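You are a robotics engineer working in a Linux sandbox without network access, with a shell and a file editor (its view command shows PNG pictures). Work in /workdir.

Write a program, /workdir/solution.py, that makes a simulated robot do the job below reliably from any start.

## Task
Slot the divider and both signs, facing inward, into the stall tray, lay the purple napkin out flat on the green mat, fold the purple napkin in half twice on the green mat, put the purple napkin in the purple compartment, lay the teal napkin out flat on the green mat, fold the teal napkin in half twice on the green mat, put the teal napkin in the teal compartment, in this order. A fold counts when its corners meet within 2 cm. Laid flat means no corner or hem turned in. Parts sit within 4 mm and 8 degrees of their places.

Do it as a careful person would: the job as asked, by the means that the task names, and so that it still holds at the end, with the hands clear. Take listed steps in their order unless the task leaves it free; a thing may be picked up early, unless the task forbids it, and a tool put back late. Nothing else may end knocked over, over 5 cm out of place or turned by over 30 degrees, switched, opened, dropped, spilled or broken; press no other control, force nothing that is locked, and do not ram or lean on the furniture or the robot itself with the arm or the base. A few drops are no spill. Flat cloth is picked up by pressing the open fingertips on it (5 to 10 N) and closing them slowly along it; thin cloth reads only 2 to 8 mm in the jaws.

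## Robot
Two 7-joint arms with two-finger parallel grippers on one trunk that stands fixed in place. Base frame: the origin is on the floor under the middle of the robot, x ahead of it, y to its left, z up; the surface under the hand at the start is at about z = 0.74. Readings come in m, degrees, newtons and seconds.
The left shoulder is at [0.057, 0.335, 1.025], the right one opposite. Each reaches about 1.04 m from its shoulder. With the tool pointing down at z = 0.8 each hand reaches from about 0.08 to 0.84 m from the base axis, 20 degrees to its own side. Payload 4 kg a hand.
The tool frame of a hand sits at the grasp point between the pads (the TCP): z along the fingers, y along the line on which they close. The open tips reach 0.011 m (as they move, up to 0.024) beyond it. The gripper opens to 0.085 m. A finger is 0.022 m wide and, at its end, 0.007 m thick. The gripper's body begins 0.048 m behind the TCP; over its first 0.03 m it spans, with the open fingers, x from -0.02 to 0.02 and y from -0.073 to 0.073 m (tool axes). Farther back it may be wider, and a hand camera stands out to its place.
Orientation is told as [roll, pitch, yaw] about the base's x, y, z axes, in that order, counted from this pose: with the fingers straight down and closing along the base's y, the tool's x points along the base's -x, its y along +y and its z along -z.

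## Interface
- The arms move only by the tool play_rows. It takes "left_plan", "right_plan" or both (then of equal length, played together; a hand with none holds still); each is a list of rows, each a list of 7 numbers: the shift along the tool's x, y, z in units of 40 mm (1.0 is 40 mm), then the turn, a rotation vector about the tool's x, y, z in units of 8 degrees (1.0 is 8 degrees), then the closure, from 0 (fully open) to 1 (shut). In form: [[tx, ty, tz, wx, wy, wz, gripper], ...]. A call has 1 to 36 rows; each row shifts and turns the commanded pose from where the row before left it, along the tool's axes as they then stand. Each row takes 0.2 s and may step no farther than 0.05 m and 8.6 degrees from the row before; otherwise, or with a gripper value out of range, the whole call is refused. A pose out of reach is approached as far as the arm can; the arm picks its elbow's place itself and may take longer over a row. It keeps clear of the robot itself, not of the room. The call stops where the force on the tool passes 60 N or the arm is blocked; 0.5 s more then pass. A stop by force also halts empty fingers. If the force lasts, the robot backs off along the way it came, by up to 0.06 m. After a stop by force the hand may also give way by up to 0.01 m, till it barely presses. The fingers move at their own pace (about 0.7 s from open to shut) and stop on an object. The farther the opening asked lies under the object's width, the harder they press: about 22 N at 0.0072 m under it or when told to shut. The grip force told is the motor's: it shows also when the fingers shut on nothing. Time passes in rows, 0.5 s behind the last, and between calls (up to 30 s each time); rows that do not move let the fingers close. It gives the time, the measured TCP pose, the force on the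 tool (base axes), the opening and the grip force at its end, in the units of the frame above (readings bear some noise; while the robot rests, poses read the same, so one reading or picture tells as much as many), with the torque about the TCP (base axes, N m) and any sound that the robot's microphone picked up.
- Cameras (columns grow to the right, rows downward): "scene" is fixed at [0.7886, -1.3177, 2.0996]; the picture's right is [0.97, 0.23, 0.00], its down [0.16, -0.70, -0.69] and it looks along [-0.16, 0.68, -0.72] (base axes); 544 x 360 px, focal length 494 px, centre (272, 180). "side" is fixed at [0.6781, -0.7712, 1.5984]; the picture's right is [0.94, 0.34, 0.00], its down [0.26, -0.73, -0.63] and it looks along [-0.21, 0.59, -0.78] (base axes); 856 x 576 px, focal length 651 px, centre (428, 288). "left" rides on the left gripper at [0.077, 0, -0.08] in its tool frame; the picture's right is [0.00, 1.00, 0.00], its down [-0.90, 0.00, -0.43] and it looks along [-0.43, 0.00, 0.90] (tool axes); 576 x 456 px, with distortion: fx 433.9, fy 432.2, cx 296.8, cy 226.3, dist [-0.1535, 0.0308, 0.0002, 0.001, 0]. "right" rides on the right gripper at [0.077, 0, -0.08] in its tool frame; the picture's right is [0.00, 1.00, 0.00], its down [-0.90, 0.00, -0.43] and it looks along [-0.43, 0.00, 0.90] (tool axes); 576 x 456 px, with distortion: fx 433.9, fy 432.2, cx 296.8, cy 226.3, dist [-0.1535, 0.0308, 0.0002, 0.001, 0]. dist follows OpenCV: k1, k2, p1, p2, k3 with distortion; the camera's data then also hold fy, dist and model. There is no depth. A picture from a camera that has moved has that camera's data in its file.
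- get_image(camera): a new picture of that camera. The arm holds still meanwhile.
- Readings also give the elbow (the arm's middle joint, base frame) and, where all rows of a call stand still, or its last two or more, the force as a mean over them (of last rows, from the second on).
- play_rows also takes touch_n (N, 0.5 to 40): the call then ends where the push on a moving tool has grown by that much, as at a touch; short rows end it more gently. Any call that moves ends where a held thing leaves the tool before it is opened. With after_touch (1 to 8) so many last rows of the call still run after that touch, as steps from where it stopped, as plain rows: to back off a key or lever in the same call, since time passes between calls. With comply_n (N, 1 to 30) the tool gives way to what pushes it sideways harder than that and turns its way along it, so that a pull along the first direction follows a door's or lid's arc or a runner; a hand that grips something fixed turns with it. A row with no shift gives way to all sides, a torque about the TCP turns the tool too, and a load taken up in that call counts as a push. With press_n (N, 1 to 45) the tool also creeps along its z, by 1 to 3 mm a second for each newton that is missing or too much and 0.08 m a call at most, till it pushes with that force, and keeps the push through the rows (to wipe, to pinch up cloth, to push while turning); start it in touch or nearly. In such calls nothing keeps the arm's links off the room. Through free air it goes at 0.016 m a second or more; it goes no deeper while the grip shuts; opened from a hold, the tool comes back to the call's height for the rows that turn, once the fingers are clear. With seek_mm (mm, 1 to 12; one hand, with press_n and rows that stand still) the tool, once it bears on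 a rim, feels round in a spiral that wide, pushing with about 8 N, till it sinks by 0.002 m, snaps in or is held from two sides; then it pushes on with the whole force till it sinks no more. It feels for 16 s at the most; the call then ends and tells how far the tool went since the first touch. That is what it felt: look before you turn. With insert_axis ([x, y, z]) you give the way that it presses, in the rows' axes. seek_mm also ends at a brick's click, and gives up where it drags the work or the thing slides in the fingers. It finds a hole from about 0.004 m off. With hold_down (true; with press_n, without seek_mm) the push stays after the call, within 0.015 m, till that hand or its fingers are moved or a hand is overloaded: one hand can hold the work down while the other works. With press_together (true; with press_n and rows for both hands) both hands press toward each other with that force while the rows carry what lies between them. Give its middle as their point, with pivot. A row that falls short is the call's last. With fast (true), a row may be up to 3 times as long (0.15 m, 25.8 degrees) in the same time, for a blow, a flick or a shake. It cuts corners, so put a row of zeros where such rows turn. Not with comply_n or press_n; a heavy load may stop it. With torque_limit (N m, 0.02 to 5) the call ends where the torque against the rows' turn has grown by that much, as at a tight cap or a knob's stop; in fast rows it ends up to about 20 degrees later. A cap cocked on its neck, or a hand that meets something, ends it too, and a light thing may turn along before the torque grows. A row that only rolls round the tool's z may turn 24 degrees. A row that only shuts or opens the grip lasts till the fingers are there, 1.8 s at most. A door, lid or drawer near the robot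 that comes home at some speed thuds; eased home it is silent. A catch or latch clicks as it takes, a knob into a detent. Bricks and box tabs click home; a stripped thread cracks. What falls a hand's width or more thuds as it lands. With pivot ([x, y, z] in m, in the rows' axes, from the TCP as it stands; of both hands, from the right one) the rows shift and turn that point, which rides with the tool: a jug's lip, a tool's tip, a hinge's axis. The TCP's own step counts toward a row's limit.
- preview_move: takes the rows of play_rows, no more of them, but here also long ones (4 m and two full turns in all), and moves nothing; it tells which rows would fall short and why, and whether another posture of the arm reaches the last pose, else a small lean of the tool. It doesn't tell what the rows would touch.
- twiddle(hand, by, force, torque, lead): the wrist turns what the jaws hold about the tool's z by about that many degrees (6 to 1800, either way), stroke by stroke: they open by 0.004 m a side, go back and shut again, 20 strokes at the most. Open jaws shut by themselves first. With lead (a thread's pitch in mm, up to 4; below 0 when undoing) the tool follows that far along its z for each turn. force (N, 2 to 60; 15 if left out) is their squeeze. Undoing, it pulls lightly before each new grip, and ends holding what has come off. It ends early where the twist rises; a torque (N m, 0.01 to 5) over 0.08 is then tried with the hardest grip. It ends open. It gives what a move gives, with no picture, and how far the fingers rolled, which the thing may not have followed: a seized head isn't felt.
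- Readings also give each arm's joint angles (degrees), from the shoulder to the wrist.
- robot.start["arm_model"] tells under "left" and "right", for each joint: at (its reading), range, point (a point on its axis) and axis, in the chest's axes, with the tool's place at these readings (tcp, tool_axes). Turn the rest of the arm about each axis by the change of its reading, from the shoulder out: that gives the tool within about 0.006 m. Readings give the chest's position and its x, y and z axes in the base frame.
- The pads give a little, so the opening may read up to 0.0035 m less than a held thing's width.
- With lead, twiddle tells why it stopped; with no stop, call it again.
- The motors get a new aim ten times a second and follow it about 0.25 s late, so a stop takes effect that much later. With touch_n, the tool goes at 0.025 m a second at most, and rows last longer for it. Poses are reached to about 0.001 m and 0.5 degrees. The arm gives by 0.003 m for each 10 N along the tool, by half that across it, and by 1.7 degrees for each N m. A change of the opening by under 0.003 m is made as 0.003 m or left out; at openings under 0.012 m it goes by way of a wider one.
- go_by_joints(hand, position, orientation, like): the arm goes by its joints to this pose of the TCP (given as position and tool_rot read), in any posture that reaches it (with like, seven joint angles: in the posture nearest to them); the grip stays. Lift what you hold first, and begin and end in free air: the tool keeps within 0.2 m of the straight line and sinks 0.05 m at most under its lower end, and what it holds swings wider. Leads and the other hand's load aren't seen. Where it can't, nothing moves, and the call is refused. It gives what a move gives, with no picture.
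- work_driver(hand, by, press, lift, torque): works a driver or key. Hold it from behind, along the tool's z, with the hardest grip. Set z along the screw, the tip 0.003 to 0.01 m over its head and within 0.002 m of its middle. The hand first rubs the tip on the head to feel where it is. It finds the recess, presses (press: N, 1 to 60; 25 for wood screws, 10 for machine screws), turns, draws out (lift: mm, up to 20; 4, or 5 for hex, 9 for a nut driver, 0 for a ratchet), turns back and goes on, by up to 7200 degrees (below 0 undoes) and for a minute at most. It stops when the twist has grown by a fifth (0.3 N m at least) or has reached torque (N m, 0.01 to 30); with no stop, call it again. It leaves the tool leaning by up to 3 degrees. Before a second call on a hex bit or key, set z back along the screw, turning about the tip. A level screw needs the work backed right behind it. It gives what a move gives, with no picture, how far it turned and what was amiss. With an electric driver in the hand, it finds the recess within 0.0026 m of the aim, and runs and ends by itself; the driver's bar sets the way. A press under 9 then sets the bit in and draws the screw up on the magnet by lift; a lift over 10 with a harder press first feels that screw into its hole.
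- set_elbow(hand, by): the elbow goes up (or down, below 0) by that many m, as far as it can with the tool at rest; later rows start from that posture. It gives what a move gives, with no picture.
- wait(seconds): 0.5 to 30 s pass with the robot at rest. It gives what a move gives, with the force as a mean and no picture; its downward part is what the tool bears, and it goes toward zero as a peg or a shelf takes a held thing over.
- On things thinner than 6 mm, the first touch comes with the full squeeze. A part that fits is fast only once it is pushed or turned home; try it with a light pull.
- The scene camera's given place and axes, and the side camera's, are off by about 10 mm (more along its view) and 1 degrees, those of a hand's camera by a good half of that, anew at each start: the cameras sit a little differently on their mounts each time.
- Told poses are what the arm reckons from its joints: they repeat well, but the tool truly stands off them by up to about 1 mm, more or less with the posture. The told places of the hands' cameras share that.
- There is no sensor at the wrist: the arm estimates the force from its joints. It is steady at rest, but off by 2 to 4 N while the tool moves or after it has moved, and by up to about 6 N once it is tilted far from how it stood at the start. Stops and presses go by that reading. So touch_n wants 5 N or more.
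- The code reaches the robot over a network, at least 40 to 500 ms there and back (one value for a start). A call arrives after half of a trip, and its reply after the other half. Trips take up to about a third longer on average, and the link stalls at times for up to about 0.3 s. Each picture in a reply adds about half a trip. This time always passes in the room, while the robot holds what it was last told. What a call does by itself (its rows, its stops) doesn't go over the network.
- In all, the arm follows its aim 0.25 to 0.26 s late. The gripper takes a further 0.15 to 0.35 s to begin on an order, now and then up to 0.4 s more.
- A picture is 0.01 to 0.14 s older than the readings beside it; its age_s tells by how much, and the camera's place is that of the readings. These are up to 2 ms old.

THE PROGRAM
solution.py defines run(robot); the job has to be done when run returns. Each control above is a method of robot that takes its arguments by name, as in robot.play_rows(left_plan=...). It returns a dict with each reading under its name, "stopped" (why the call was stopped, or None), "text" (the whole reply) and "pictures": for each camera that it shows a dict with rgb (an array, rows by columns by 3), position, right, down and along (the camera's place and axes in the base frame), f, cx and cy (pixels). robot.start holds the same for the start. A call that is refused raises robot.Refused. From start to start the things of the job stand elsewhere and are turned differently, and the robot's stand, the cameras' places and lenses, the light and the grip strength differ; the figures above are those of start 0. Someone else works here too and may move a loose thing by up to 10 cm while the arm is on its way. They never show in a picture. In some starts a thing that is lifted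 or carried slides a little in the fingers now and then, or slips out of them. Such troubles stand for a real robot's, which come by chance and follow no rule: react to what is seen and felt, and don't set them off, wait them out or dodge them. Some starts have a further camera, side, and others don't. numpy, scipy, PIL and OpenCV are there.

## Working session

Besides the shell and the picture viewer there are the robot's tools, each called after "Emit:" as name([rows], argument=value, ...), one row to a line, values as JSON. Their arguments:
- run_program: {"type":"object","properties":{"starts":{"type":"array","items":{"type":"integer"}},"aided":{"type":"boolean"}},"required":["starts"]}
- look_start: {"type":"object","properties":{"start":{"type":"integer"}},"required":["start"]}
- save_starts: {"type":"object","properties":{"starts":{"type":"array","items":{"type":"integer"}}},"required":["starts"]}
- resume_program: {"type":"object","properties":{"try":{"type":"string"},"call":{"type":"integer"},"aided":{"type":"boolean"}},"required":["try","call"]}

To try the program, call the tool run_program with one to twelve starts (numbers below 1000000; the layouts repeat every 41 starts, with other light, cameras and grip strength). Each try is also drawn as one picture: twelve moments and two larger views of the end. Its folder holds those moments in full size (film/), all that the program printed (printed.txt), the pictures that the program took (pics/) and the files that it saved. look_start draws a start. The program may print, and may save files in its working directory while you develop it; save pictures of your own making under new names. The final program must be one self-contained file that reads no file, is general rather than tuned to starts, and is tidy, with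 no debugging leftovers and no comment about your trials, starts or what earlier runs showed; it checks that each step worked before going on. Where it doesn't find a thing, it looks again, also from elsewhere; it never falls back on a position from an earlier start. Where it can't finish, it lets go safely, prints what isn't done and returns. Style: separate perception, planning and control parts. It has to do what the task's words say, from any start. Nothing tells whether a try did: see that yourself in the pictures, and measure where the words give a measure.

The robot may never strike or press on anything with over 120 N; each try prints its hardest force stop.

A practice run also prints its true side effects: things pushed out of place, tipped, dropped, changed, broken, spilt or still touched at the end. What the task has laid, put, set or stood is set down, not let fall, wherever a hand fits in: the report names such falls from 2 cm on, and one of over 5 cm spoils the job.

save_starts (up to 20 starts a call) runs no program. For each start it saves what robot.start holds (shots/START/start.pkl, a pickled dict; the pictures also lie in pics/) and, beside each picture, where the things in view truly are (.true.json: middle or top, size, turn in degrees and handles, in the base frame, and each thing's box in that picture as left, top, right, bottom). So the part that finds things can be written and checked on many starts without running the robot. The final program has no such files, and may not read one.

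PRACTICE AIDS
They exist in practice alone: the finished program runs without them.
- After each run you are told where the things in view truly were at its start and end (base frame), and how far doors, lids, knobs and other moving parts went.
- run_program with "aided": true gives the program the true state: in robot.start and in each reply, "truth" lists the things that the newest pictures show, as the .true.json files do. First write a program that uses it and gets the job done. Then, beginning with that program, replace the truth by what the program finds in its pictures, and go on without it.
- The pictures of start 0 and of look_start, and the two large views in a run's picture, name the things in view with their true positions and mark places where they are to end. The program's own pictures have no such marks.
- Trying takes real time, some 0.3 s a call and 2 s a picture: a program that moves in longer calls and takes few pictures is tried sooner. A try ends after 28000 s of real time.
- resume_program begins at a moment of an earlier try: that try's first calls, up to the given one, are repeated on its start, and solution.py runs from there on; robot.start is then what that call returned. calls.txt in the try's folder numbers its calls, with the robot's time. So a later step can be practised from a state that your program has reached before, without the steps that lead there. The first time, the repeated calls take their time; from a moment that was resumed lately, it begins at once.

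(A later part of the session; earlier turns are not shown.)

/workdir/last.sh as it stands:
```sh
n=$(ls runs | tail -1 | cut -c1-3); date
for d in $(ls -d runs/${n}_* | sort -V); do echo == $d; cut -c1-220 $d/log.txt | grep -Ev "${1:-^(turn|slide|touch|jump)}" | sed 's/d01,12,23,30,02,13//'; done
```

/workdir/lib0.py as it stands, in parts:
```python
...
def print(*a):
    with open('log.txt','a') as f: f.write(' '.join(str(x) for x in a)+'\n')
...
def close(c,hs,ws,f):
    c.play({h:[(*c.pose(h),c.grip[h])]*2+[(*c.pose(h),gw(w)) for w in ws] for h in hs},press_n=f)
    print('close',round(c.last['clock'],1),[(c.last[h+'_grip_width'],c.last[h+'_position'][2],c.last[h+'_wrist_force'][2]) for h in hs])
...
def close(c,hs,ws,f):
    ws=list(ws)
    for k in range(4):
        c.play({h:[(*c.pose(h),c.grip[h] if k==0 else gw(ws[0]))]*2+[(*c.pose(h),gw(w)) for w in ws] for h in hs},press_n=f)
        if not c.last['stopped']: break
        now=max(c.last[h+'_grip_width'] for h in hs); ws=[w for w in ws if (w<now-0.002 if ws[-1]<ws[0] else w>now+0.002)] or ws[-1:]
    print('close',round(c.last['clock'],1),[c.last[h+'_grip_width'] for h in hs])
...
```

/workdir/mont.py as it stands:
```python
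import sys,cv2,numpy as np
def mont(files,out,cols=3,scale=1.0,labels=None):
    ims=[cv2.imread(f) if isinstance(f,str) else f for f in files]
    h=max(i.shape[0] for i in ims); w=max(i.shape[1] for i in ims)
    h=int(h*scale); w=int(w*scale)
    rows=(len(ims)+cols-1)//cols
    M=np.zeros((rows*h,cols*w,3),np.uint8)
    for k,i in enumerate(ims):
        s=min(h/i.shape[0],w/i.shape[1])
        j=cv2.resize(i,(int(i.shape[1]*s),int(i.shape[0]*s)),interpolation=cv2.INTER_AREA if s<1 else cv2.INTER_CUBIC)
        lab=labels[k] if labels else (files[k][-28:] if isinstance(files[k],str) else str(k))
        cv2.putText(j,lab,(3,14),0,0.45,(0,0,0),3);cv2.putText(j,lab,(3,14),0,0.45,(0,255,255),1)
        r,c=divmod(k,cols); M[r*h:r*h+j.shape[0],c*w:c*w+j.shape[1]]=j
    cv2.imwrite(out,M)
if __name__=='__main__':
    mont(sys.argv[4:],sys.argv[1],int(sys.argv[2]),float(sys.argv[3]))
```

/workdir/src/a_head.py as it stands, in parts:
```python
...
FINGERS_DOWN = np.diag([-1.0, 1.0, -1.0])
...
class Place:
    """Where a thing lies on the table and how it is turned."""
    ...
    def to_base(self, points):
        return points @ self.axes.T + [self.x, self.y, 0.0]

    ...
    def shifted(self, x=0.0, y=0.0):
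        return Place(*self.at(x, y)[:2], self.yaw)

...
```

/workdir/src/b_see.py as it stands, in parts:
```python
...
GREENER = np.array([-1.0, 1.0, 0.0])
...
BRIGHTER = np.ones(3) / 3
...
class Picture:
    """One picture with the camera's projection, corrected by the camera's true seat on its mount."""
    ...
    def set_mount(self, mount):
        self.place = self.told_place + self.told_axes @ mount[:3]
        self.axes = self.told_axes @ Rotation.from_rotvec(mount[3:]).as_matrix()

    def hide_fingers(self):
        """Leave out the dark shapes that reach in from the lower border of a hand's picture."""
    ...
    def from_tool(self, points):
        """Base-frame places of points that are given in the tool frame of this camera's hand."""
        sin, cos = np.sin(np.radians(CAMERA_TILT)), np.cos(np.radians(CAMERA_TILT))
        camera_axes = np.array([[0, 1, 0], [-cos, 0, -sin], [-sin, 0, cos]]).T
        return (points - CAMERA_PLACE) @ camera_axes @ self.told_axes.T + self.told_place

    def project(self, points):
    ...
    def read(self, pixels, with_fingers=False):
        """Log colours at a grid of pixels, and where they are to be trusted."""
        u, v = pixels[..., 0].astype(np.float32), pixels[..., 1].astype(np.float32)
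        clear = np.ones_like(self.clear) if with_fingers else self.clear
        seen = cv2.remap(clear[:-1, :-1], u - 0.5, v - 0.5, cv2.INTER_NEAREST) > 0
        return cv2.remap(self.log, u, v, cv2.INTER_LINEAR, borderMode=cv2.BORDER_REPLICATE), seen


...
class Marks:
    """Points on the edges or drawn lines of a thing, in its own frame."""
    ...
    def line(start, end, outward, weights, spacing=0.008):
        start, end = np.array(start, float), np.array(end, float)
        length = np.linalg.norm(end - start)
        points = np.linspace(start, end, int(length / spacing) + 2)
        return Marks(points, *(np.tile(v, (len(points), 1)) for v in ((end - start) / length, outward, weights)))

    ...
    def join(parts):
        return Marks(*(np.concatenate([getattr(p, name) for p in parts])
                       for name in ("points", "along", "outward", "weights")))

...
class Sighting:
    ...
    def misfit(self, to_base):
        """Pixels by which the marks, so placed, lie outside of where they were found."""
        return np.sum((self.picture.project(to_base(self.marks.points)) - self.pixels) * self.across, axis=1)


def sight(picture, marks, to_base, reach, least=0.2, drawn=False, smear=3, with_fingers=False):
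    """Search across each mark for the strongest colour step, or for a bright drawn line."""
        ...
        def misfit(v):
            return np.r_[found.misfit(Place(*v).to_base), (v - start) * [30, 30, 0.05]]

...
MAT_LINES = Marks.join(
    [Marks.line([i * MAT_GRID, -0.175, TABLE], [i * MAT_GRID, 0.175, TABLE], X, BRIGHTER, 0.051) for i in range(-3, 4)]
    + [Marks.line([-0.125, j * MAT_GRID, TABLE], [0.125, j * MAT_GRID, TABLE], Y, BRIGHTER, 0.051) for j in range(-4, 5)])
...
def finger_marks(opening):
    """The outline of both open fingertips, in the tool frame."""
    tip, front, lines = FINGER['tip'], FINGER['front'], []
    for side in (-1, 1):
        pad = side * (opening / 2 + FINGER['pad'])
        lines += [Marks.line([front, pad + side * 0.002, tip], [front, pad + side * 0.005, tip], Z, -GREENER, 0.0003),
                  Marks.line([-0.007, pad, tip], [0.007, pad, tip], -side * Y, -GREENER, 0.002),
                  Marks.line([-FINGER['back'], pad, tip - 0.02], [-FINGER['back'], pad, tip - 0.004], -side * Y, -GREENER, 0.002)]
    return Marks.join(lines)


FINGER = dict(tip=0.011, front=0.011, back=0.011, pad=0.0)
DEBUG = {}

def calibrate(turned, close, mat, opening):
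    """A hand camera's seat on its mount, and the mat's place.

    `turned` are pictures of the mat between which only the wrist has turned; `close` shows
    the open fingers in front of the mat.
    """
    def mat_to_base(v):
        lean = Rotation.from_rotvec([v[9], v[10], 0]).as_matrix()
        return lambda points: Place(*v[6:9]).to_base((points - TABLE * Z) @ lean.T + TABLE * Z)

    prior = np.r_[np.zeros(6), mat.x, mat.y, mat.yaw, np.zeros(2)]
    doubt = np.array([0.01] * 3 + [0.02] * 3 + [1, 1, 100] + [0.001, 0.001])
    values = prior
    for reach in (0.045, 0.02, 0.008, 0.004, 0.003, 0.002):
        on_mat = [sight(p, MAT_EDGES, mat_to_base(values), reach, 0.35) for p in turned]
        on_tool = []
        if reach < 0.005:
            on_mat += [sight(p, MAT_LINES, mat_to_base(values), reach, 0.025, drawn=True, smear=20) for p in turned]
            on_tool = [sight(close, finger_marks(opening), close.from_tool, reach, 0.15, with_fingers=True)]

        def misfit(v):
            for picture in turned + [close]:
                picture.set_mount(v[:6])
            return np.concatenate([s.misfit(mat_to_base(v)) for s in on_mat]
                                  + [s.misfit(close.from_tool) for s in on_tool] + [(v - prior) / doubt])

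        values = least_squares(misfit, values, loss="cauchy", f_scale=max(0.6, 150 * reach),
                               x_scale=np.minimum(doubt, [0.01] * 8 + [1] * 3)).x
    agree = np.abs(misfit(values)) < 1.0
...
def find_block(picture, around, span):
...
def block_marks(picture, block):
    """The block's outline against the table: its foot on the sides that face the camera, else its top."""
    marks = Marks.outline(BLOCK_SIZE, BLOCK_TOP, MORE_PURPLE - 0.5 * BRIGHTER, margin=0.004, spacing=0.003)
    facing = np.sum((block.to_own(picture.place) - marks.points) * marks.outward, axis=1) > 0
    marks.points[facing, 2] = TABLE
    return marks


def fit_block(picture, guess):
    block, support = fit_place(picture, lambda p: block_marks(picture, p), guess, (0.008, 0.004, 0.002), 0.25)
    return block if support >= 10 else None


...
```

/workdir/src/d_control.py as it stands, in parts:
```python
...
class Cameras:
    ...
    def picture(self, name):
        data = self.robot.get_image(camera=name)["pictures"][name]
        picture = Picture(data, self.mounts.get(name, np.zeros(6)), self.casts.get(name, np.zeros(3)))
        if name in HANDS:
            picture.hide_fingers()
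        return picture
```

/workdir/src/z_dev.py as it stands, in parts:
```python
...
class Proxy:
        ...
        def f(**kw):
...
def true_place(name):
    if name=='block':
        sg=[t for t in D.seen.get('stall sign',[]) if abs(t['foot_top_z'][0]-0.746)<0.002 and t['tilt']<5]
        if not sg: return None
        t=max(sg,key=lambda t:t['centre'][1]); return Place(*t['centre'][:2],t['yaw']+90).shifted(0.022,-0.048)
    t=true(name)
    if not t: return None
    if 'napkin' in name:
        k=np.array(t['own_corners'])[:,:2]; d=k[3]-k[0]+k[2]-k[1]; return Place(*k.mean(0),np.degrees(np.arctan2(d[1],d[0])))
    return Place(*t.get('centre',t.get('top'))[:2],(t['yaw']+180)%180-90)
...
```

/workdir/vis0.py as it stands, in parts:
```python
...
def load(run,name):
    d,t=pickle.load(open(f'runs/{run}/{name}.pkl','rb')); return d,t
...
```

Emit:
run_program(starts=[0,18,16], aided=true)

```text
start 0: the program ran to its end; ended at 229 s after 130 calls; force stops 0; side effects: none; picture: runs/023_start0/film.png
truly, at the start (base frame, m): plywood divider middle [0.717, -0.116, 0.767], turned -87.0 degrees; stall sign middle [0.671, -0.07, 0.776], turned -87.0 degrees; stall sign middle [0.675, -0.166, 0.776], turned -87.0 degrees; purple napkin middle [0.42, 0.29, 0.74], its own corners [[0.28, 0.43, 0.74], [0.28, 0.15, 0.74], [0.56, 0.15, 0.74], [0.56, 0.43, 0.74]], 100% lying open; green mat top [0.45, -0.035, 0.74], turned -90.0 degrees; purple compartment top [0.38, -0.37, 0.745], turned -90.0 degrees; teal napkin middle [0.72, 0.29, 0.74], its own corners [[0.58, 0.43, 0.74], [0.58, 0.15, 0.74], [0.86, 0.15, 0.74], [0.86, 0.43, 0.74]], 100% lying open; teal compartment top [0.571, -0.37, 0.745], turned -90.0 degrees; stall tray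 middle [0.485, -0.37, 0.757], turned -90.0 degrees
truly, at the end (base frame, m): plywood divider middle [0.475, -0.371, 0.767], turned -90.0 degrees; stall sign middle [0.678, -0.323, 0.79], turned -91.0 degrees; stall sign middle [0.678, -0.419, 0.79], turned -90.0 degrees; purple napkin middle [0.494, -0.05, 0.748], its own corners [[0.421, -0.003, 0.74], [0.431, 0.005, 0.74], [0.467, 0.032, 0.74], [0.459, 0.031, 0.74]], 24% lying open; green mat top [0.45, -0.035, 0.74], turned -90.0 degrees; purple compartment top [0.38, -0.37, 0.745], turned -90.0 degrees; teal napkin middle [0.72, 0.29, 0.74], its own corners [[0.58, 0.43, 0.74], [0.58, 0.15, 0.74], [0.86, 0.15, 0.74], [0.86, 0.43, 0.74]], 100% lying open; teal compartment top [0.571, -0.37, 0.745], turned -90.0 degrees; stall tray middle [0.484, -0.37, 0.757], turned -90.0 degrees
Stopped: the purple napkin's corners do not meet. Not done: fold the purple napkin in half again; put the purple napkin in its compartment; lay the teal napkin out on the mat; fold the teal napkin in half; fold the teal napkin in half again; put the teal napkin in its compartment.

start 18: the program ran to its end; ended at 225 s after 122 calls; force stops 0; side effects: none; picture: runs/023_start18/film.png
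truly, at the start (base frame, m): plywood divider middle [0.712, 0.155, 0.767], turned -90.0 degrees; stall sign middle [0.668, 0.203, 0.776], turned -90.0 degrees; stall sign middle [0.668, 0.107, 0.776], turned -90.0 degrees; purple napkin middle [0.42, 0.54, 0.74], its own corners [[0.28, 0.68, 0.74], [0.28, 0.4, 0.74], [0.56, 0.4, 0.74], [0.56, 0.68, 0.74]], 100% lying open; green mat top [0.45, 0.215, 0.74], turned -90.0 degrees; purple compartment top [0.381, -0.12, 0.745], turned -90.0 degrees; teal napkin middle [0.72, 0.54, 0.74], its own corners [[0.58, 0.68, 0.74], [0.58, 0.4, 0.74], [0.86, 0.4, 0.74], [0.86, 0.68, 0.74]], 100% lying open; teal compartment top [0.572, -0.12, 0.745], turned -90.0 degrees; stall tray middle [0.485, -0.12, 0.757], turned -90.0 degrees
truly, at the end (base frame, m): plywood divider middle [0.477, -0.12, 0.767], turned -90.0 degrees; stall sign middle [0.68, -0.071, 0.79], turned -90.0 degrees; stall sign middle [0.68, -0.167, 0.79], turned -90.0 degrees; purple napkin middle [0.444, 0.108, 0.747], its own corners [[0.308, 0.211, 0.74], [0.464, 0.035, 0.74], [0.454, -0.002, 0.74], [0.551, 0.233, 0.74]], 56% lying open; green mat top [0.45, 0.215, 0.74], turned -90.0 degrees; purple compartment top [0.381, -0.119, 0.745], turned -90.0 degrees; teal napkin middle [0.72, 0.54, 0.74], its own corners [[0.58, 0.68, 0.74], [0.58, 0.4, 0.74], [0.86, 0.4, 0.74], [0.86, 0.68, 0.74]], 100% lying open; teal compartment top [0.572, -0.119, 0.745], turned -90.0 degrees
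Stopped: the purple napkin has slipped out of the fingers. Not done: fold the purple napkin in half; fold the purple napkin in half again; put the purple napkin in its compartment; lay the teal napkin out on the mat; fold the teal napkin in half; fold the teal napkin in half again; put the teal napkin in its compartment.

start 16: the program ran to its end; ended at 457 s after 213 calls; force stops 0; side effects: none; picture: runs/023_start16/film.png
truly, at the start (base frame, m): plywood divider middle [0.712, -0.095, 0.767], turned -90.0 degrees; stall sign middle [0.668, -0.047, 0.776], turned -90.0 degrees; stall sign middle [0.668, -0.143, 0.776], turned -90.0 degrees; purple napkin middle [0.42, 0.29, 0.74], its own corners [[0.28, 0.43, 0.74], [0.28, 0.15, 0.74], [0.56, 0.15, 0.74], [0.56, 0.43, 0.74]], 100% lying open; green mat top [0.45, -0.035, 0.74], turned -90.0 degrees; purple compartment top [0.38, -0.37, 0.745], turned -90.0 degrees; teal napkin middle [0.72, 0.29, 0.74], its own corners [[0.58, 0.43, 0.74], [0.58, 0.15, 0.74], [0.86, 0.15, 0.74], [0.86, 0.43, 0.74]], 100% lying open; teal compartment top [0.571, -0.37, 0.745], turned -90.0 degrees; sign block middle [0.69, -0.095, 0.75], turned -90.0 degrees; stall tray middle [0.485, -0.37, 0.757], turned -90.0 degrees
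truly, at the end (base frame, m): plywood divider middle [0.476, -0.368, 0.767], turned -90.0 degrees; stall sign middle [0.679, -0.32, 0.79], turned -90.0 degrees; stall sign middle [0.679, -0.416, 0.79], turned -90.0 degrees; purple napkin middle [0.382, -0.373, 0.752], its own corners [[0.308, -0.323, 0.745], [0.318, -0.322, 0.745], [0.331, -0.302, 0.748], [0.333, -0.314, 0.748]], 19% lying open; purple compartment top [0.38, -0.368, 0.745], turned -90.0 degrees; teal napkin middle [0.572, -0.37, 0.749], its own corners [[0.506, -0.306, 0.747], [0.514, -0.306, 0.745], [0.513, -0.3, 0.746], [0.516, -0.305, 0.746]], 21% lying open; teal compartment top [0.571, -0.368, 0.745], turned -90.0 degrees; stall tray middle [0.485, -0.368, 0.757], turned -90.0 degrees
```

```bash
cd /workdir; ./last.sh 2>/dev/null || bash last.sh
```

```text
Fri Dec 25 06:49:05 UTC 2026
== runs/023_start0
[  0] /workdir/runs/023_start0
[  0] cal (array([-0.3, -0. , 11.4]), array([ 0.1,  0.3, -1.5]), array([1.5, 0.5, 1.7]))
[  0] cal (array([-4.2, -1.5, -9.5]), array([ 0.4, -0.7,  0.8]), array([ 0.5, -0.2, -0.6]))
[  0]    fit_block 030_ri [-13.2  -2.7  -1.2] BAD
[  0]    fit_tray 039_ri None BAD
[  0]    over right 0 [  7. -28.  -2.] tilt 1
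[ 79]    lower to 772 short -0.6 [0.7, -0.7, -0.7]
[ 81]    lower to 763 short 0.3 [0.5, -3.6, 1.3]
[ 84]    lower to 740 short 5.3 [0.2, 1.2, 10.6]
[  0]    fit_tray 050_ri [-1.3 -0.6 -0.6] 
[  0]    divider_rise 050_ri [1.9 2. ]
[  0] SEAT divider [-1. -1.  0.] -90.0 0
[  0]    fit_block 052_ri None BAD
[  0]    fit_tray 061_ri [-0.5  0.4 -0.6] 
[  0]    over right 0 [-2. -3. -2.] tilt 0
[108]    lower to 756 short 5.0 [1.3, 0.1, 1.1]
[  0]    fit_tray 068_ri [-0.4 -0.8 -0.6] 
[  0]    sign_offset 068_ri [0.3 2.7]
[  0] SEAT first sign [ 0. -1.  0.] -90.0 0
[  0]    fit_block 070_ri None BAD
[  0]    fit_tray 079_ri [-0.3  0.  -0.6] 
[  0]    over right 0 [-1. -3.  1.] tilt 0
[132]    lower to 756 short 3.6 [0.6, 1.2, 5.9]
[  0]    fit_tray 086_ri [-0.4 -1.1 -0.7] 
[  0]    sign_offset 086_ri [-0.1  2.9]
[  0] SEAT second sign [ 0. -1.  0.] -91.0 0
[  0]    fit_napkin 092_le [2.8 2.  1.8] 
[  0]    hem_stray 092_le 1.3
[  0]    fit_napkin 100_le [ 2.1 -2.7  0.5] 
[  0]    hem_stray 100_le 8.3
[  0] LAY_OUT purple (-129,145,0) (-145,-128,0) (126,-137,0) (149,121,0) top 5 open 0.98 GAP 272
[  0]    mid 3.3
[  0]    mid 2.3
[175]    pinch [0.0017, 0.0017]
[  0] FOLD_ONCE purple (4,138,1) (-9,-136,1) (0,-132,0) (5,130,0) top 13 open 0.50 GAP 9 span [135. 274.] yaw -2.9
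[210]    pinch [0.002]
[  0] FOLD_TWICE purple (-23,-19,0) (-13,-11,0) (22,15,0) (14,14,0) top 39 open 0.24 GAP 57 span [137.  158.5] yaw -9.0
[229] END real 512
== runs/023_start16
[  0] /workdir/runs/023_start16
[  0]    find_mat 004_sc None BAD
[  0] cal (array([-9.4, -0.8, -9.6]), array([ 0.2,  0.8, -2.5]), array([ 2.6, -0.1,  2.8]))
[  0] cal (array([-0.2,  2.1,  2.3]), array([-0.2, -1.1,  1.7]), array([-0.4,  0.4, -1.6]))
[  0]    find_block 026_sc None BAD
[  0]    fit_block 028_ri None BAD
[  0]    fit_tray 037_ri None BAD
[  0]    over right 0 [-14.  14.  -0.] tilt 0
[ 82]    lower to 772 short -0.4 [0.9, 0.0, 2.2]
[ 84]    lower to 763 short 1.2 [-0.9, -5.6, 2.9]
[ 87]    lower to 740 short 5.2 [-2.3, 3.7, 10.5]
[  0]    fit_tray 048_ri [-2.2  2.2 -1.8] BAD
[  0]    divider_rise 048_ri [9.5 3.1]
[  0] SEAT divider [-0.  0.  0.] -90.0 0
[  0]    fit_block 050_ri None BAD
[  0]    fit_tray 059_ri [-0.1  5.5 -1.8] BAD
[  0]    over right 0 [ 0.  0. -1.] tilt 0
[115]    lower to 756 short 4.0 [0.9, -0.5, 2.4]
[  0]    fit_tray 066_ri [-2.2  2.3 -1.7] BAD
[  0]    sign_offset 066_ri [-7.4 -5.4]
[  0] SEAT first sign [0. 0. 0.] -90.0 0
[  0]    fit_block 068_ri None BAD
[  0]    fit_tray 077_ri [-2.9  5.3 -1.9] BAD
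[  0]    over right 0 [ 0.  1. -0.] tilt 0
[142]    lower to 756 short 3.6 [-3.5, -1.7, 9.7]
[  0]    fit_tray 084_ri [-2.3  2.2 -1.8] BAD
[  0]    sign_offset 084_ri [-3.8  1.2]
[  0] SEAT second sign [ 0. -0.  0.] -90.0 0
[  0]    find_napkin 086_sc None BAD
[  0]    fit_napkin 088_le [3.6 1.4 2.9] 
[  0]    hem_stray 088_le 1.2
[  0]    fit_napkin 096_le [4.1 1.7 2.9] 
[  0]    hem_stray 096_le 1.3
[  0] LAY_OUT purple (-126,151,0) (-149,-127,0) (126,-151,0) (150,127,0) top 0 open 1.00 GAP 278
[  0]    mid 3.1
[  0]    mid 9.8
[192]    pinch [0.0019, 0.0012]
[206]    pinch [0.0019, 0.0019]
[  0] FOLD_ONCE purple (0,143,1) (-7,-135,0) (2,-143,0) (4,134,0) top 14 open 0.45 GAP 12 span [116. 286.] yaw -3.5
[243]    pinch [0.0019]
[  0] FOLD_TWICE purple (-10,0,0) (-7,-8,0) (8,8,1) (9,0,1) top 25 open 0.20 GAP 23 span [110. 142.] yaw -8.7
[  0]    fit_tray 132_ri [-3.   0.  -1.8] BAD
[277]    pinch [0.0019]
[  0]    in tray area 0.0104
[  0] PUT_AWAY purple (-14,-7,5) (-4,-6,5) (8,13,8) (10,1,8) top 30 open 0.19 GAP 31
[  0]    fit_napkin 148_le [3.  2.3 2.9] 
[  0]    hem_stray 148_le 1.0
[  0]    fit_napkin 156_le [3.7 0.4 2.9] 
[  0]    hem_stray 156_le 1.0
[  0]    fit_napkin 164_le [3.2 0.1 2.8] 
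[  0]    hem_stray 164_le 1.3
[  0] LAY_OUT teal (-127,151,0) (-151,-127,0) (126,-151,0) (151,127,0) top 0 open 1.00 GAP 280
[  0]    mid 2.1
[  0]    mid 9.0
[354]    pinch [0.0029, 0.0007]
[367]    pinch [0.0019, 0.0019]
[  0] FOLD_ONCE teal (3,143,0) (-5,-135,1) (0,-143,0) (2,135,0) top 14 open 0.45 GAP 10 span [121. 286.] yaw -3.2
[403]    pinch [0.0019]
[  0] FOLD_TWICE teal (-5,-1,2) (0,-3,0) (3,5,1) (1,-1,1) top 18 open 0.23 GAP 11 span [119. 146.] yaw -2.6
[  0]    fit_tray 200_ri [-2.9  0.5 -1.8] 
[438]    pinch [0.0019]
[  0]    in tray area 0.0205
[  0] PUT_AWAY teal (-6,-1,7) (1,-1,5) (0,4,6) (3,0,6) top 30 open 0.21 GAP 10
[457] END real 1228
== runs/023_start18
[  0] /workdir/runs/023_start18
[  0] cal (array([-0.6, -4.3, -4.2]), array([-0.4,  0.4, -1.6]), array([1.7, 0.7, 1.7]))
[  0] cal (array([-3.8,  3.2,  8.9]), array([-0.3,  0.6, -2.1]), array([-1.4, -0.8,  2.7]))
[  0]    fit_block 029_le [-1.9  0.8  1.8] 
[  0]    fit_tray 038_le None BAD
[  0]    over left 0 [-31.   8.  -0.] tilt 0
[ 77]    lower to 772 short -0.8 [0.9, -0.2, 1.3]
[ 80]    lower to 763 short -0.0 [1.5, -1.3, 1.4]
[ 82]    lower to 740 short 5.7 [-0.7, 3.9, 3.0]
[  0]    fit_tray 049_le [-1.  -3.5  1.7] BAD
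[  0]    divider_rise 049_le [-0.8  8.1]
[  0] SEAT divider [ 1. -1.  0.] -90.0 0
[  0]    fit_block 052_ri [ 1.3 -1.3  2.5] 
[  0]    fit_tray 061_ri [  0.2 -10.3   2.5] BAD
[  0]    over right -20 [1. 2. 1.] tilt 0
[115]    lower to 756 short 4.0 [-0.9, -2.5, 5.6]
[  0]    fit_tray 068_ri [ 0.9 -4.8  2.7] BAD
[  0]    sign_offset 068_ri [8.8 8.5]
[  0] SEAT first sign [0. 1. 0.] -90.0 0
[  0]    fit_block 071_le None BAD
[  0]    fit_tray 080_le [-1.3 -6.8  1.7] BAD
[  0]    over left 16 [-1. -1.  1.] tilt 0
[146]    lower to 756 short 3.8 [-0.5, 0.8, 6.3]
[  0]    fit_tray 087_le [-1.8 -3.1  1.8] BAD
[  0]    sign_offset 087_le [ 5.5 -4. ]
[  0] SEAT second sign [0. 0. 0.] -90.0 0
[  0]    fit_napkin 091_le [2.2 0.6 1.9] 
[  0]    hem_stray 091_le 1.6
[  0]    fit_napkin 099_le [ -1.2 -13.    6.3] BAD
[  0]    hem_stray 099_le 21.2
[  0]    fit_napkin 107_le [  0.8 -12.6   6.2] BAD
[  0]    hem_stray 107_le 20.4
[  0] LAY_OUT purple (-152,108,0) (-120,-119,0) (153,-132,0) (120,144,0) top 19 open 0.93 GAP 274
[  0]    mid -3.0
[  0]    mid 2.9
[  0]    still_lies 113_le NO
[207]    pinch [0.0016, 0.0016]
[210] FOLD_ONCE purple (-134,90,0) (21,-96,37) (4,-120,32) (109,125,0) top 160 open 0.51 GAP 241
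[225] END real 380
```

```bash
cd /workdir; ls runs/023_start0 | tr '\n' ' '; cat > dv.py <<'E'
import sys,time,os,pickle,glob
exec(open('/workdir/src/a_head.py').read()+open('/workdir/src/b_see.py').read()+open('/workdir/src/c_plan.py').read())
from mont import mont
np.set_printoptions(suppress=True,linewidth=200,precision=1)
def L(f,raw=False):
    d,t,o,mo,cast,tag=pickle.load(open(f.replace('.png','.pkl'),'rb'))
    p=Picture(d,np.zeros(6) if mo is None or raw else mo,np.zeros(3) if cast is None else cast); p.truth=t or []; p.o=o; p.tag=tag; p.f=f
    if 'fy' in d: p.hide_fingers()
    return p
def G(pat): return sorted(glob.glob('/workdir/runs/'+pat+'.pkl'))
def TT(p,name): return [t for t in p.truth if t['name']==name]
def TP(p,name):
    t=TT(p,name)
    if not t: return None
    t=t[0]
    if 'napkin' in name:
        k=np.array(t['own_corners'])[:,:2]; d=k[3]-k[0]+k[2]-k[1]; return Place(*k.mean(0),np.degrees(np.arctan2(d[1],d[0])))
    return Place(*t.get('centre',t.get('top'))[:2],(t['yaw']+180)%180-90)
def perr(p,t): return None if p is None else np.array([(p.x-t.x)*1000,(p.y-t.y)*1000,p.yaw-t.yaw])
def draw(p,sets=(),z=1,gain=1):
    im=cv2.resize(np.clip(p.rgb[...,::-1]*gain,0,255).astype(np.uint8),None,fx=z,fy=z,interpolation=cv2.INTER_CUBIC)
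    for pts,c in sets:
        for u in pts: cv2.circle(im,tuple(int(round(v)) for v in (u+0.5)*z-0.5),1,c,-1)
    return im
E
python - <<'E'
from dv import *
ims=[]
for s in (0,16):
  for h,H in(('le','left'),('ri','right')):
    fs=G(f'023_start{s}/*{h}_calib*'); ps=[L(f,1) for f in fs]; m=TP(ps[1],'green mat')
    r=calibrate(ps[:3],ps[3],m,ps[3].o[H+'_grip_width']); q=DEBUG['on_tool'][0]
    im=draw(ps[3],[(ps[3].project(ps[3].from_tool(finger_marks(0.0853).points)),(0,0,255)),(q.pixels,(0,255,255))],3,1.8)
    ims.append(np.hstack([im[840:,200:800],im[840:,1150:]]))
    for p in ps:
        R=Rotation.from_euler('xyz',p.o[H+'_tool_rot'],degrees=True).as_matrix()@FINGERS_DOWN
        print((R.T@(p.told_place-p.o[H+'_position'])*1000), np.round((R.T@p.told_axes).ravel(),4).tolist(),p.o[H+'_grip_width'])
mont(ims,'v/a.png',2,0.7)
E
```

```text
001_sc_in_fixed_pictures.pkl 001_sc_in_fixed_pictures.png 004_sc_in_fixed_pictures.pkl 004_sc_in_fixed_pictures.png 006_le_calibrate.pkl 006_le_calibrate.png 008_le_calibrate.pkl 008_le_calibrate.png 010_le_calibrate.pkl 010_le_calibrate.png 012_le_calibrate.pkl 012_le_calibrate.png 015_ri_calibrate.pkl 015_ri_calibrate.png 017_ri_calibrate.pkl 017_ri_calibrate.png 019_ri_calibrate.pkl 019_ri_calibrate.png 021_ri_calibrate.pkl 021_ri_calibrate.png 023_sc_set_up.pkl 023_sc_set_up.png 024_si_set_up.pkl 024_si_set_up.png 025_sc_in_fixed_pictures.pkl 025_sc_in_fixed_pictures.png 026_sc_in_fixed_pictures.pkl 026_sc_in_fixed_pictures.png 028_ri_locate_block.pkl 028_ri_locate_block.png 030_ri_locate_block.pkl 030_ri_locate_block.png 032_ri_take.pkl 032_ri_take.png 039_ri_bring_over_seat.pkl 039_ri_bring_over_seat.png 050_ri_check_seat.pkl 050_ri_check_seat.png 052_ri_locate_block.pkl 052_ri_locate_block.png 054_ri_take.pkl 054_ri_take.png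 061_ri_bring_over_seat.pkl 061_ri_bring_over_seat.png 068_ri_check_seat.pkl 068_ri_check_seat.png 070_ri_locate_block.pkl 070_ri_locate_block.png 072_ri_take.pkl 072_ri_take.png 079_ri_bring_over_seat.pkl 079_ri_bring_over_seat.png 086_ri_check_seat.pkl 086_ri_check_seat.png 088_sc_in_fixed_pictures.pkl 088_sc_in_fixed_pictures.png 090_le_look_at_napkin.pkl 090_le_look_at_napkin.png 092_le_look_at_napkin.pkl 092_le_look_at_napkin.png 094_le_undisturbed.pkl 094_le_undisturbed.png 100_le_look_at_napkin.pkl 100_le_look_at_napkin.png 102_le_pinch_middle_line.pkl 102_le_pinch_middle_line.png 104_ri_pinch_middle_line.pkl 104_ri_pinch_middle_line.png 106_le_undisturbed.pkl 106_le_undisturbed.png 107_ri_undisturbed.pkl 107_ri_undisturbed.png 118_ri_look_at_packet.pkl 118_ri_look_at_packet.png 129_ri_look_at_packet.pkl 129_ri_look_at_packet.png calls.txt film film.png log.txt pics printed.txt solution.py Traceback (most recent call last):
  File "<stdin>", line 6, in <module>
KeyError: 'left_grip_width'
```

View /workdir/v/a.png

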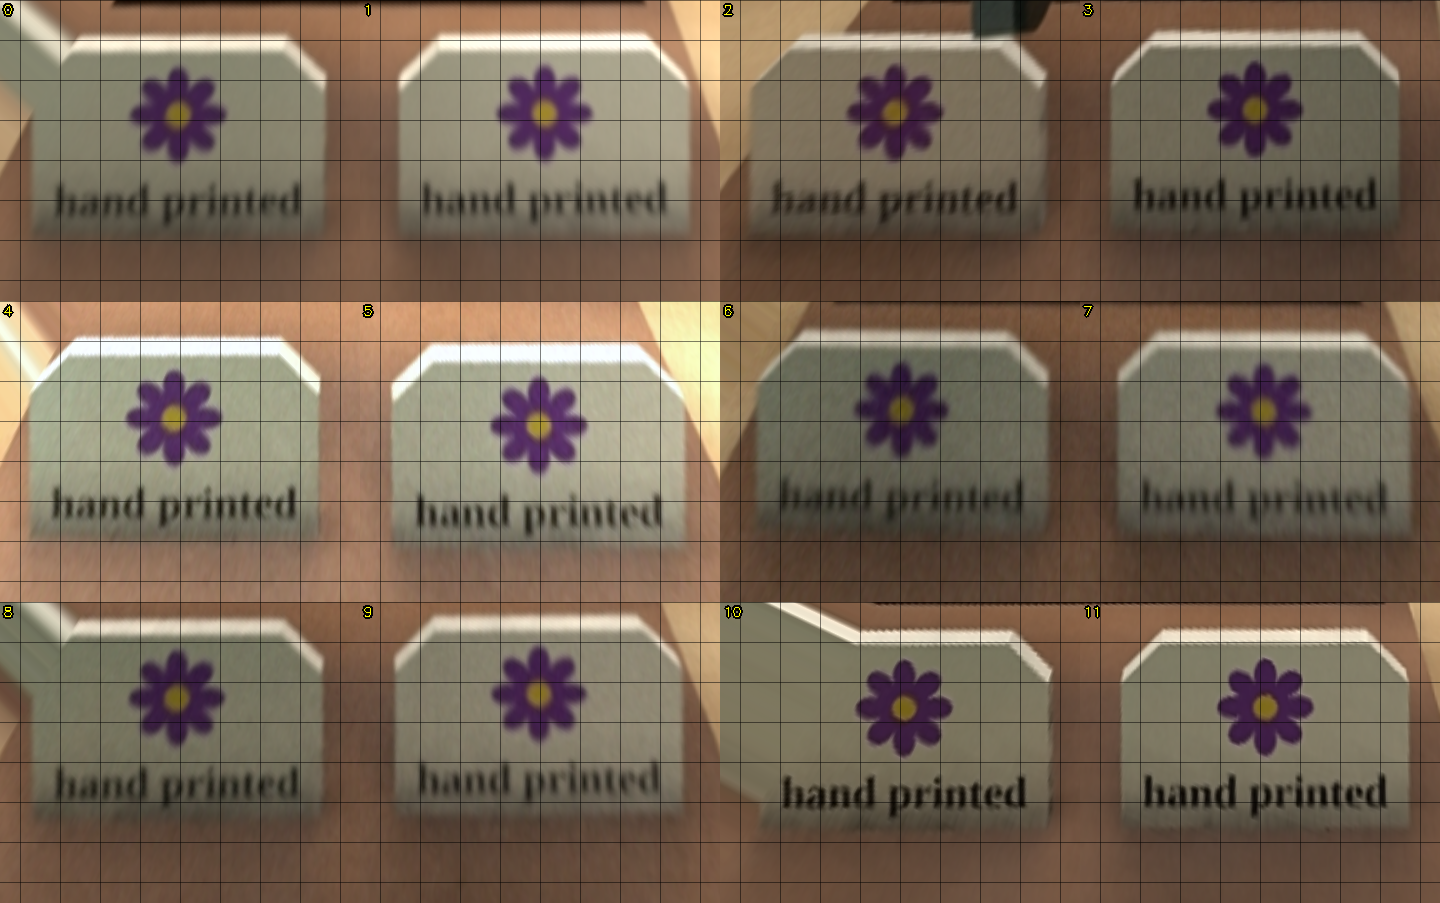

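```bash
cd /workdir; python - <<'E'
from dv import *
ims=[]
for s in (0,16):
  for h,H in(('le','left'),('ri','right')):
    fs=G(f'023_start{s}/*{h}_calib*'); ps=[L(f,1) for f in fs]; m=TP(ps[1],'green mat')
    r=calibrate(ps[:3],ps[3],m,0.0853); q=DEBUG['on_tool'][0]
    im=draw(ps[3],[(ps[3].project(ps[3].from_tool(finger_marks(0.0853).points)),(0,0,255)),(q.pixels,(0,255,255))],3,1.8)
    ims.append(np.hstack([im[840:,200:800],im[840:,1150:]]))
    print(ps[0].o)
    for p in ps: print(np.round(p.told_place,4).tolist(),np.round(p.told_axes.T,4).tolist())
mont(ims,'v/a.png',2,0.7)
E
```

```text
{'stopped': None, 'taken': ''}
[0.4559, 0.0578, 1.0822] [[1.0, 0.0067, -0.0001], [0.006, -0.9002, 0.4356], [0.0028, -0.4356, -0.9002]]
[0.5324, -0.0199, 1.0806] [[-0.0051, -1.0, -0.0002], [-0.9033, 0.0045, 0.4292], [-0.4292, 0.0024, -0.9033]]
[0.4549, -0.097, 1.0803] [[-1.0, -0.0007, 0.0024], [0.0004, 0.9018, 0.4322], [-0.0025, 0.4322, -0.9018]]
[0.4555, 0.0169, 0.9399] [[1.0, 0.0025, -0.0069], [0.0052, -0.9056, 0.4242], [-0.0052, -0.4242, -0.9055]]
{'stopped': None, 'taken': ''}
[0.4499, -0.1511, 1.0794] [[-1.0, -0.0057, 0.0001], [-0.0051, 0.9022, 0.4313], [-0.0026, 0.4313, -0.9022]]
[0.5282, -0.0754, 1.081] [[-0.0015, -1.0, -0.0006], [-0.9046, 0.0011, 0.4263], [-0.4263, 0.0012, -0.9046]]
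[0.4517, 0.0017, 1.0805] [[1.0, 0.003, -0.0009], [0.0031, -0.9015, 0.4329], [0.0005, -0.4329, -0.9015]]
[0.449, 0.0424, 0.9396] [[1.0, 0.0023, -0.0009], [0.0025, -0.9033, 0.429], [0.0002, -0.429, -0.9033]]
{'stopped': None, 'taken': ''}
[0.4508, 0.0821, 1.0811] [[1.0, -0.0005, -0.0028], [0.0007, -0.9033, 0.4289], [-0.0028, -0.4289, -0.9033]]
[0.5283, 0.0065, 1.0805] [[0.0069, -1.0, -0.0013], [-0.9013, -0.0068, 0.4331], [-0.4331, -0.0018, -0.9013]]
[0.4499, -0.0722, 1.0815] [[-1.0, 0.0012, -0.002], [0.0002, 0.9036, 0.4284], [0.0023, 0.4284, -0.9036]]
[0.4498, 0.0423, 0.9408] [[1.0, -0.0028, -0.005], [-0.0004, -0.9009, 0.434], [-0.0058, -0.434, -0.9009]]
{'stopped': None, 'taken': ''}
[0.4548, -0.1516, 1.0793] [[-1.0, 0.0038, 0.0004], [0.0036, 0.9039, 0.4278], [0.0012, 0.4278, -0.9039]]
[0.531, -0.0745, 1.0804] [[0.0025, -1.0, 0.002], [-0.9033, -0.0015, 0.4292], [-0.4291, -0.0029, -0.9033]]
[0.4541, 0.002, 1.0804] [[1.0, -0.008, -0.0029], [-0.006, -0.9025, 0.4307], [-0.006, -0.4306, -0.9025]]
[0.4518, 0.043, 0.9402] [[1.0, 0.0003, -0.0064], [0.003, -0.9022, 0.4315], [-0.0057, -0.4315, -0.9022]]
```

View /workdir/v/a.png

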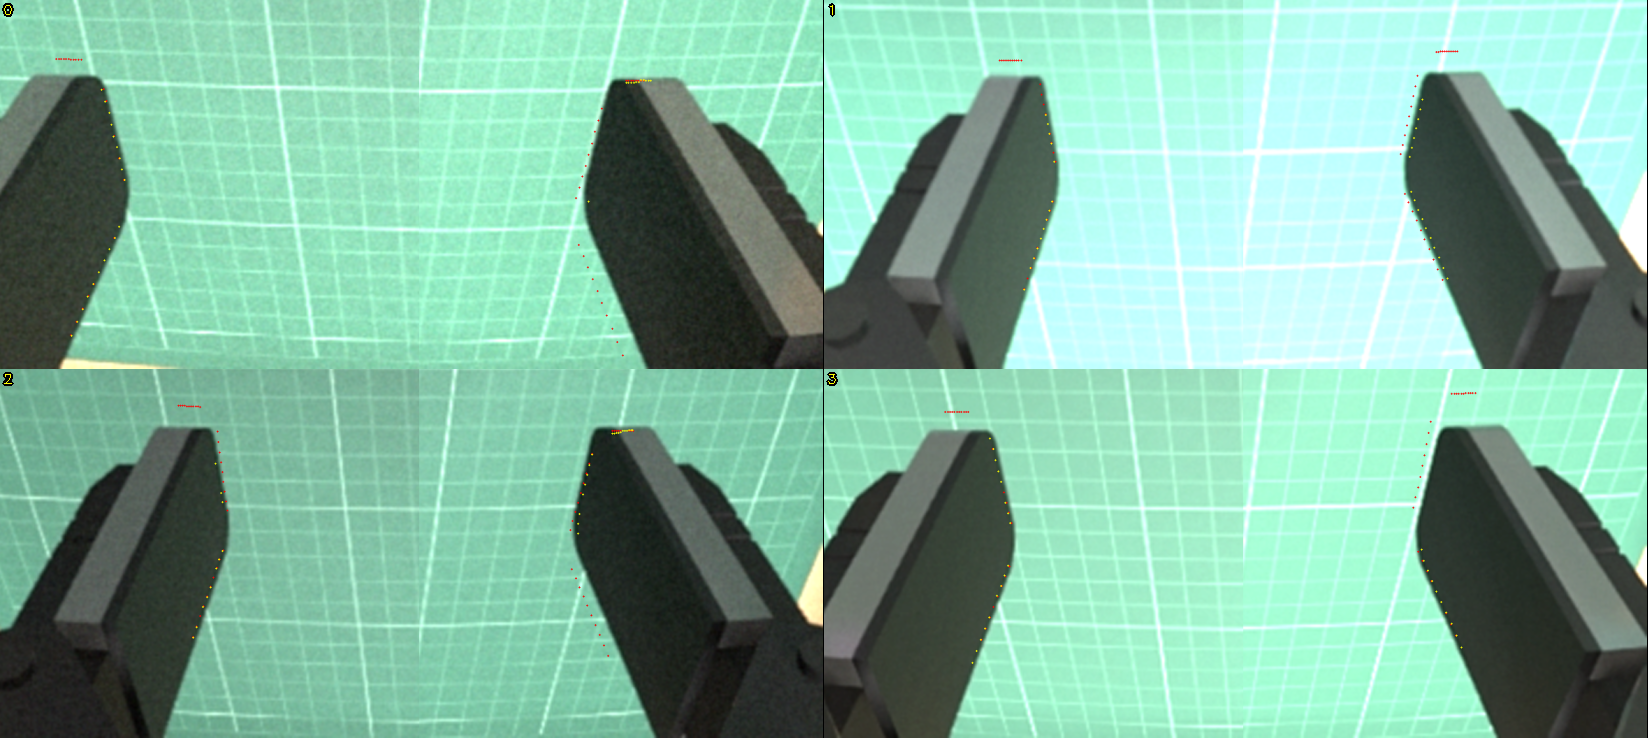

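```bash
cd /workdir; python - <<'E'
p='src/b_see.py'; s=open(p).read()
s=s.replace("Z, -GREENER, 0.0003)","Z, -BRIGHTER, 0.0002)").replace("-side * Y, -GREENER","-side * Y, -BRIGHTER")
s=s.replace("pad + side * 0.002, tip], [front, pad + side * 0.005, tip]","pad + side * 0.0025, tip], [front, pad + side * 0.0045, tip]")
s=s.replace("[-0.007, pad, tip], [0.007, pad, tip]","[-0.006, pad, tip], [0.006, pad, tip]").replace("pad, tip - 0.004]","pad, tip - 0.005]")
s=s.replace('''        if reach < 0.005:
            on_mat += [sight(p, MAT_LINES, mat_to_base(values), reach, 0.025, drawn=True, smear=20) for p in turned]
            on_tool = [sight(close, finger_marks(opening), close.from_tool, reach, 0.15, with_fingers=True)]
''','''        if reach < 0.005:
            on_mat += [sight(p, MAT_LINES, mat_to_base(values), reach, 0.025, drawn=True, smear=20) for p in turned]
        if reach < 0.01:
            on_tool = [sight(close, finger_marks(opening), close.from_tool, 0.004, 0.2, with_fingers=True)]
''')
open(p,'w').write(s)
E
cat > t_cal.py <<'E'
from dv import *
np.set_printoptions(precision=2)
for kv in sys.argv[2:]: k,v=kv.split('='); FINGER[k]=float(v)
out=[]
for r in sorted(glob.glob('runs/%s_*'%sys.argv[1])):
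  for h in('le','ri'):
    ps=[L(f,1) for f in G(r[5:]+f'/*{h}_calib*')[:4]]; m=TP(ps[1],'green mat'); e=np.random.RandomState(len(out)).normal(size=3)*[.015,.015,1]
    res=calibrate(ps[:3],ps[3],Place(m.x+e[0],m.y+e[1],e[2]),0.0853)
    if not res: print('FAIL',r,h); continue
    q=DEBUG['on_tool'][0]; mf=q.misfit(q.picture.from_tool)/q.scale*1000
    f=[np.median(mf[(np.abs(q.marks.along[:,k])>.5)&(q.marks.points[:,1]*sd>0)]) for k in(1,0,2) for sd in(-1,1)]
    out.append([*perr(res[1],m),*f,np.median(DEBUG['errors']),np.mean(DEBUG['errors']<1)]); print(r,h,np.array(out[-1]),res[0][:3]*1000)
out=np.array(out); print(out.mean(0)); print(out.std(0))
E
python t_cal.py 023 front=0.0095 tip=0.0105
```

```text
runs/023_start0 le [ 1.1   0.65  0.14  0.05  0.12 -0.14 -0.08  0.58  0.49  0.23  0.96] [ 1.22  0.85 11.32]
runs/023_start0 ri [ 0.17 -0.14 -0.02  0.13  0.07 -0.11 -0.05  0.4   0.63  0.24  0.96] [-5.93 -3.06 -9.8 ]
runs/023_start16 le [ 0.7  -0.19  0.13  0.07  0.07 -0.4  -0.01  0.12  0.67  0.21  0.96] [-4.75 -0.81 -9.76]
runs/023_start16 ri [-1.52  0.28 -0.04  0.09  0.08  0.    0.02  0.56  0.62  0.22  0.96] [-3.4  -0.48  1.98]
runs/023_start18 le [-0.32 -0.25 -0.08  0.04  0.13 -0.06 -0.06  0.63  0.46  0.21  0.96] [ 1.47 -3.47 -4.35]
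runs/023_start18 ri [ 0.47 -0.63  0.02  0.08  0.08 -0.07 -0.06  0.58  0.57  0.18  0.96] [0.3  2.97 8.76]
[ 0.1  -0.05  0.02  0.08  0.09 -0.13 -0.04  0.48  0.57  0.21  0.96]
[0.85 0.41 0.08 0.03 0.02 0.13 0.03 0.18 0.08 0.02 0.  ]
```

```bash
cd /workdir; python - <<'E'
p='src/b_see.py'; s=open(p).read()
a=s.index("    tip, front, lines = FINGER"); b=s.index("def calibrate")
s=s[:a]+'''    tip, edge, lines = 0.0105, 0.0096, []
    for side in (-1, 1):
        pad = side * opening / 2
        lines += [Marks.line([edge, pad + side * 0.0025, tip], [edge, pad + side * 0.0045, tip], Z, -BRIGHTER, 0.0002),
                  Marks.line([-0.006, pad, tip], [0.006, pad, tip], -side * Y, -BRIGHTER, 0.002),
                  Marks.line([-edge, pad, tip - 0.02], [-edge, pad, tip - 0.005], -side * Y, -BRIGHTER, 0.002)]
    return Marks.join(lines)


DEBUG = {}


'''+s[b:]
open(p,'w').write(s)
E
python t_cal.py 023 | tail -2
cat >> dv.py <<'E'
_cal={}
def LC(f):
    """with a fresh calibration"""
    p=L(f); r=os.path.dirname(f); h=os.path.basename(f)[4:6]
    if h in('le','ri'):
        if (r,h) not in _cal:
            ps=[L(g,1) for g in sorted(glob.glob(r+f'/*{h}_calib*.pkl'))[:4]]; _cal[r,h]=calibrate(ps[:3],ps[3],TP(ps[1],'green mat'),0.0853)[0]
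        p.set_mount(_cal[r,h])
    return p
def TB(p):
    if TT(p,'sign block'): return TP(p,'sign block')
    sg=[t for t in TT(p,'stall sign') if abs(t['foot_top_z'][0]-0.746)<0.002 and t['tilt']<5]
    t=max(sg,key=lambda t:t['centre'][1]); return Place(*t['centre'][:2],t['yaw']+90).shifted(0.022,-0.048)
E
python - <<'E'
from dv import *
ims=[]
for f in G('023_start0/030*')+G('023_start16/028*')+G('023_start16/050*')+G('023_start18/071*')+G('023_start0/032*')+G('023_start16/052*'):
    p=LC(f); b=TB(p); m=block_marks(p,b); q=sight(p,m,b.to_base,0.008,0.25)
    ims.append(draw(p,[(p.project(b.to_base(m.points)),(0,0,255)),(q.pixels,(0,255,255))]))
    print(perr(find_block(p,b,(.7,.7)),b),perr(fit_block(p,b),b))
ims+=[draw(L(f)) for f in G('023_start0/039*')+G('023_start16/004*')+G('023_start16/026*')]
mont(ims,'v/a.png',3,0.9)
E
```

```text
[ 0.14 -0.05  0.03  0.02  0.02 -0.06 -0.02 -0.04 -0.05  0.18  1.  ]
[0.86 0.4  0.08 0.03 0.01 0.05 0.05 0.04 0.03 0.02 0.  ]
[ 8.   0.4 -6. ] None
[0. 4. 0.] None
[0. 4. 0.] None
[ 4.3 -3.7  3. ] None
[3.6 8.2 0. ] None
[ 0.  0. -6.] None
```

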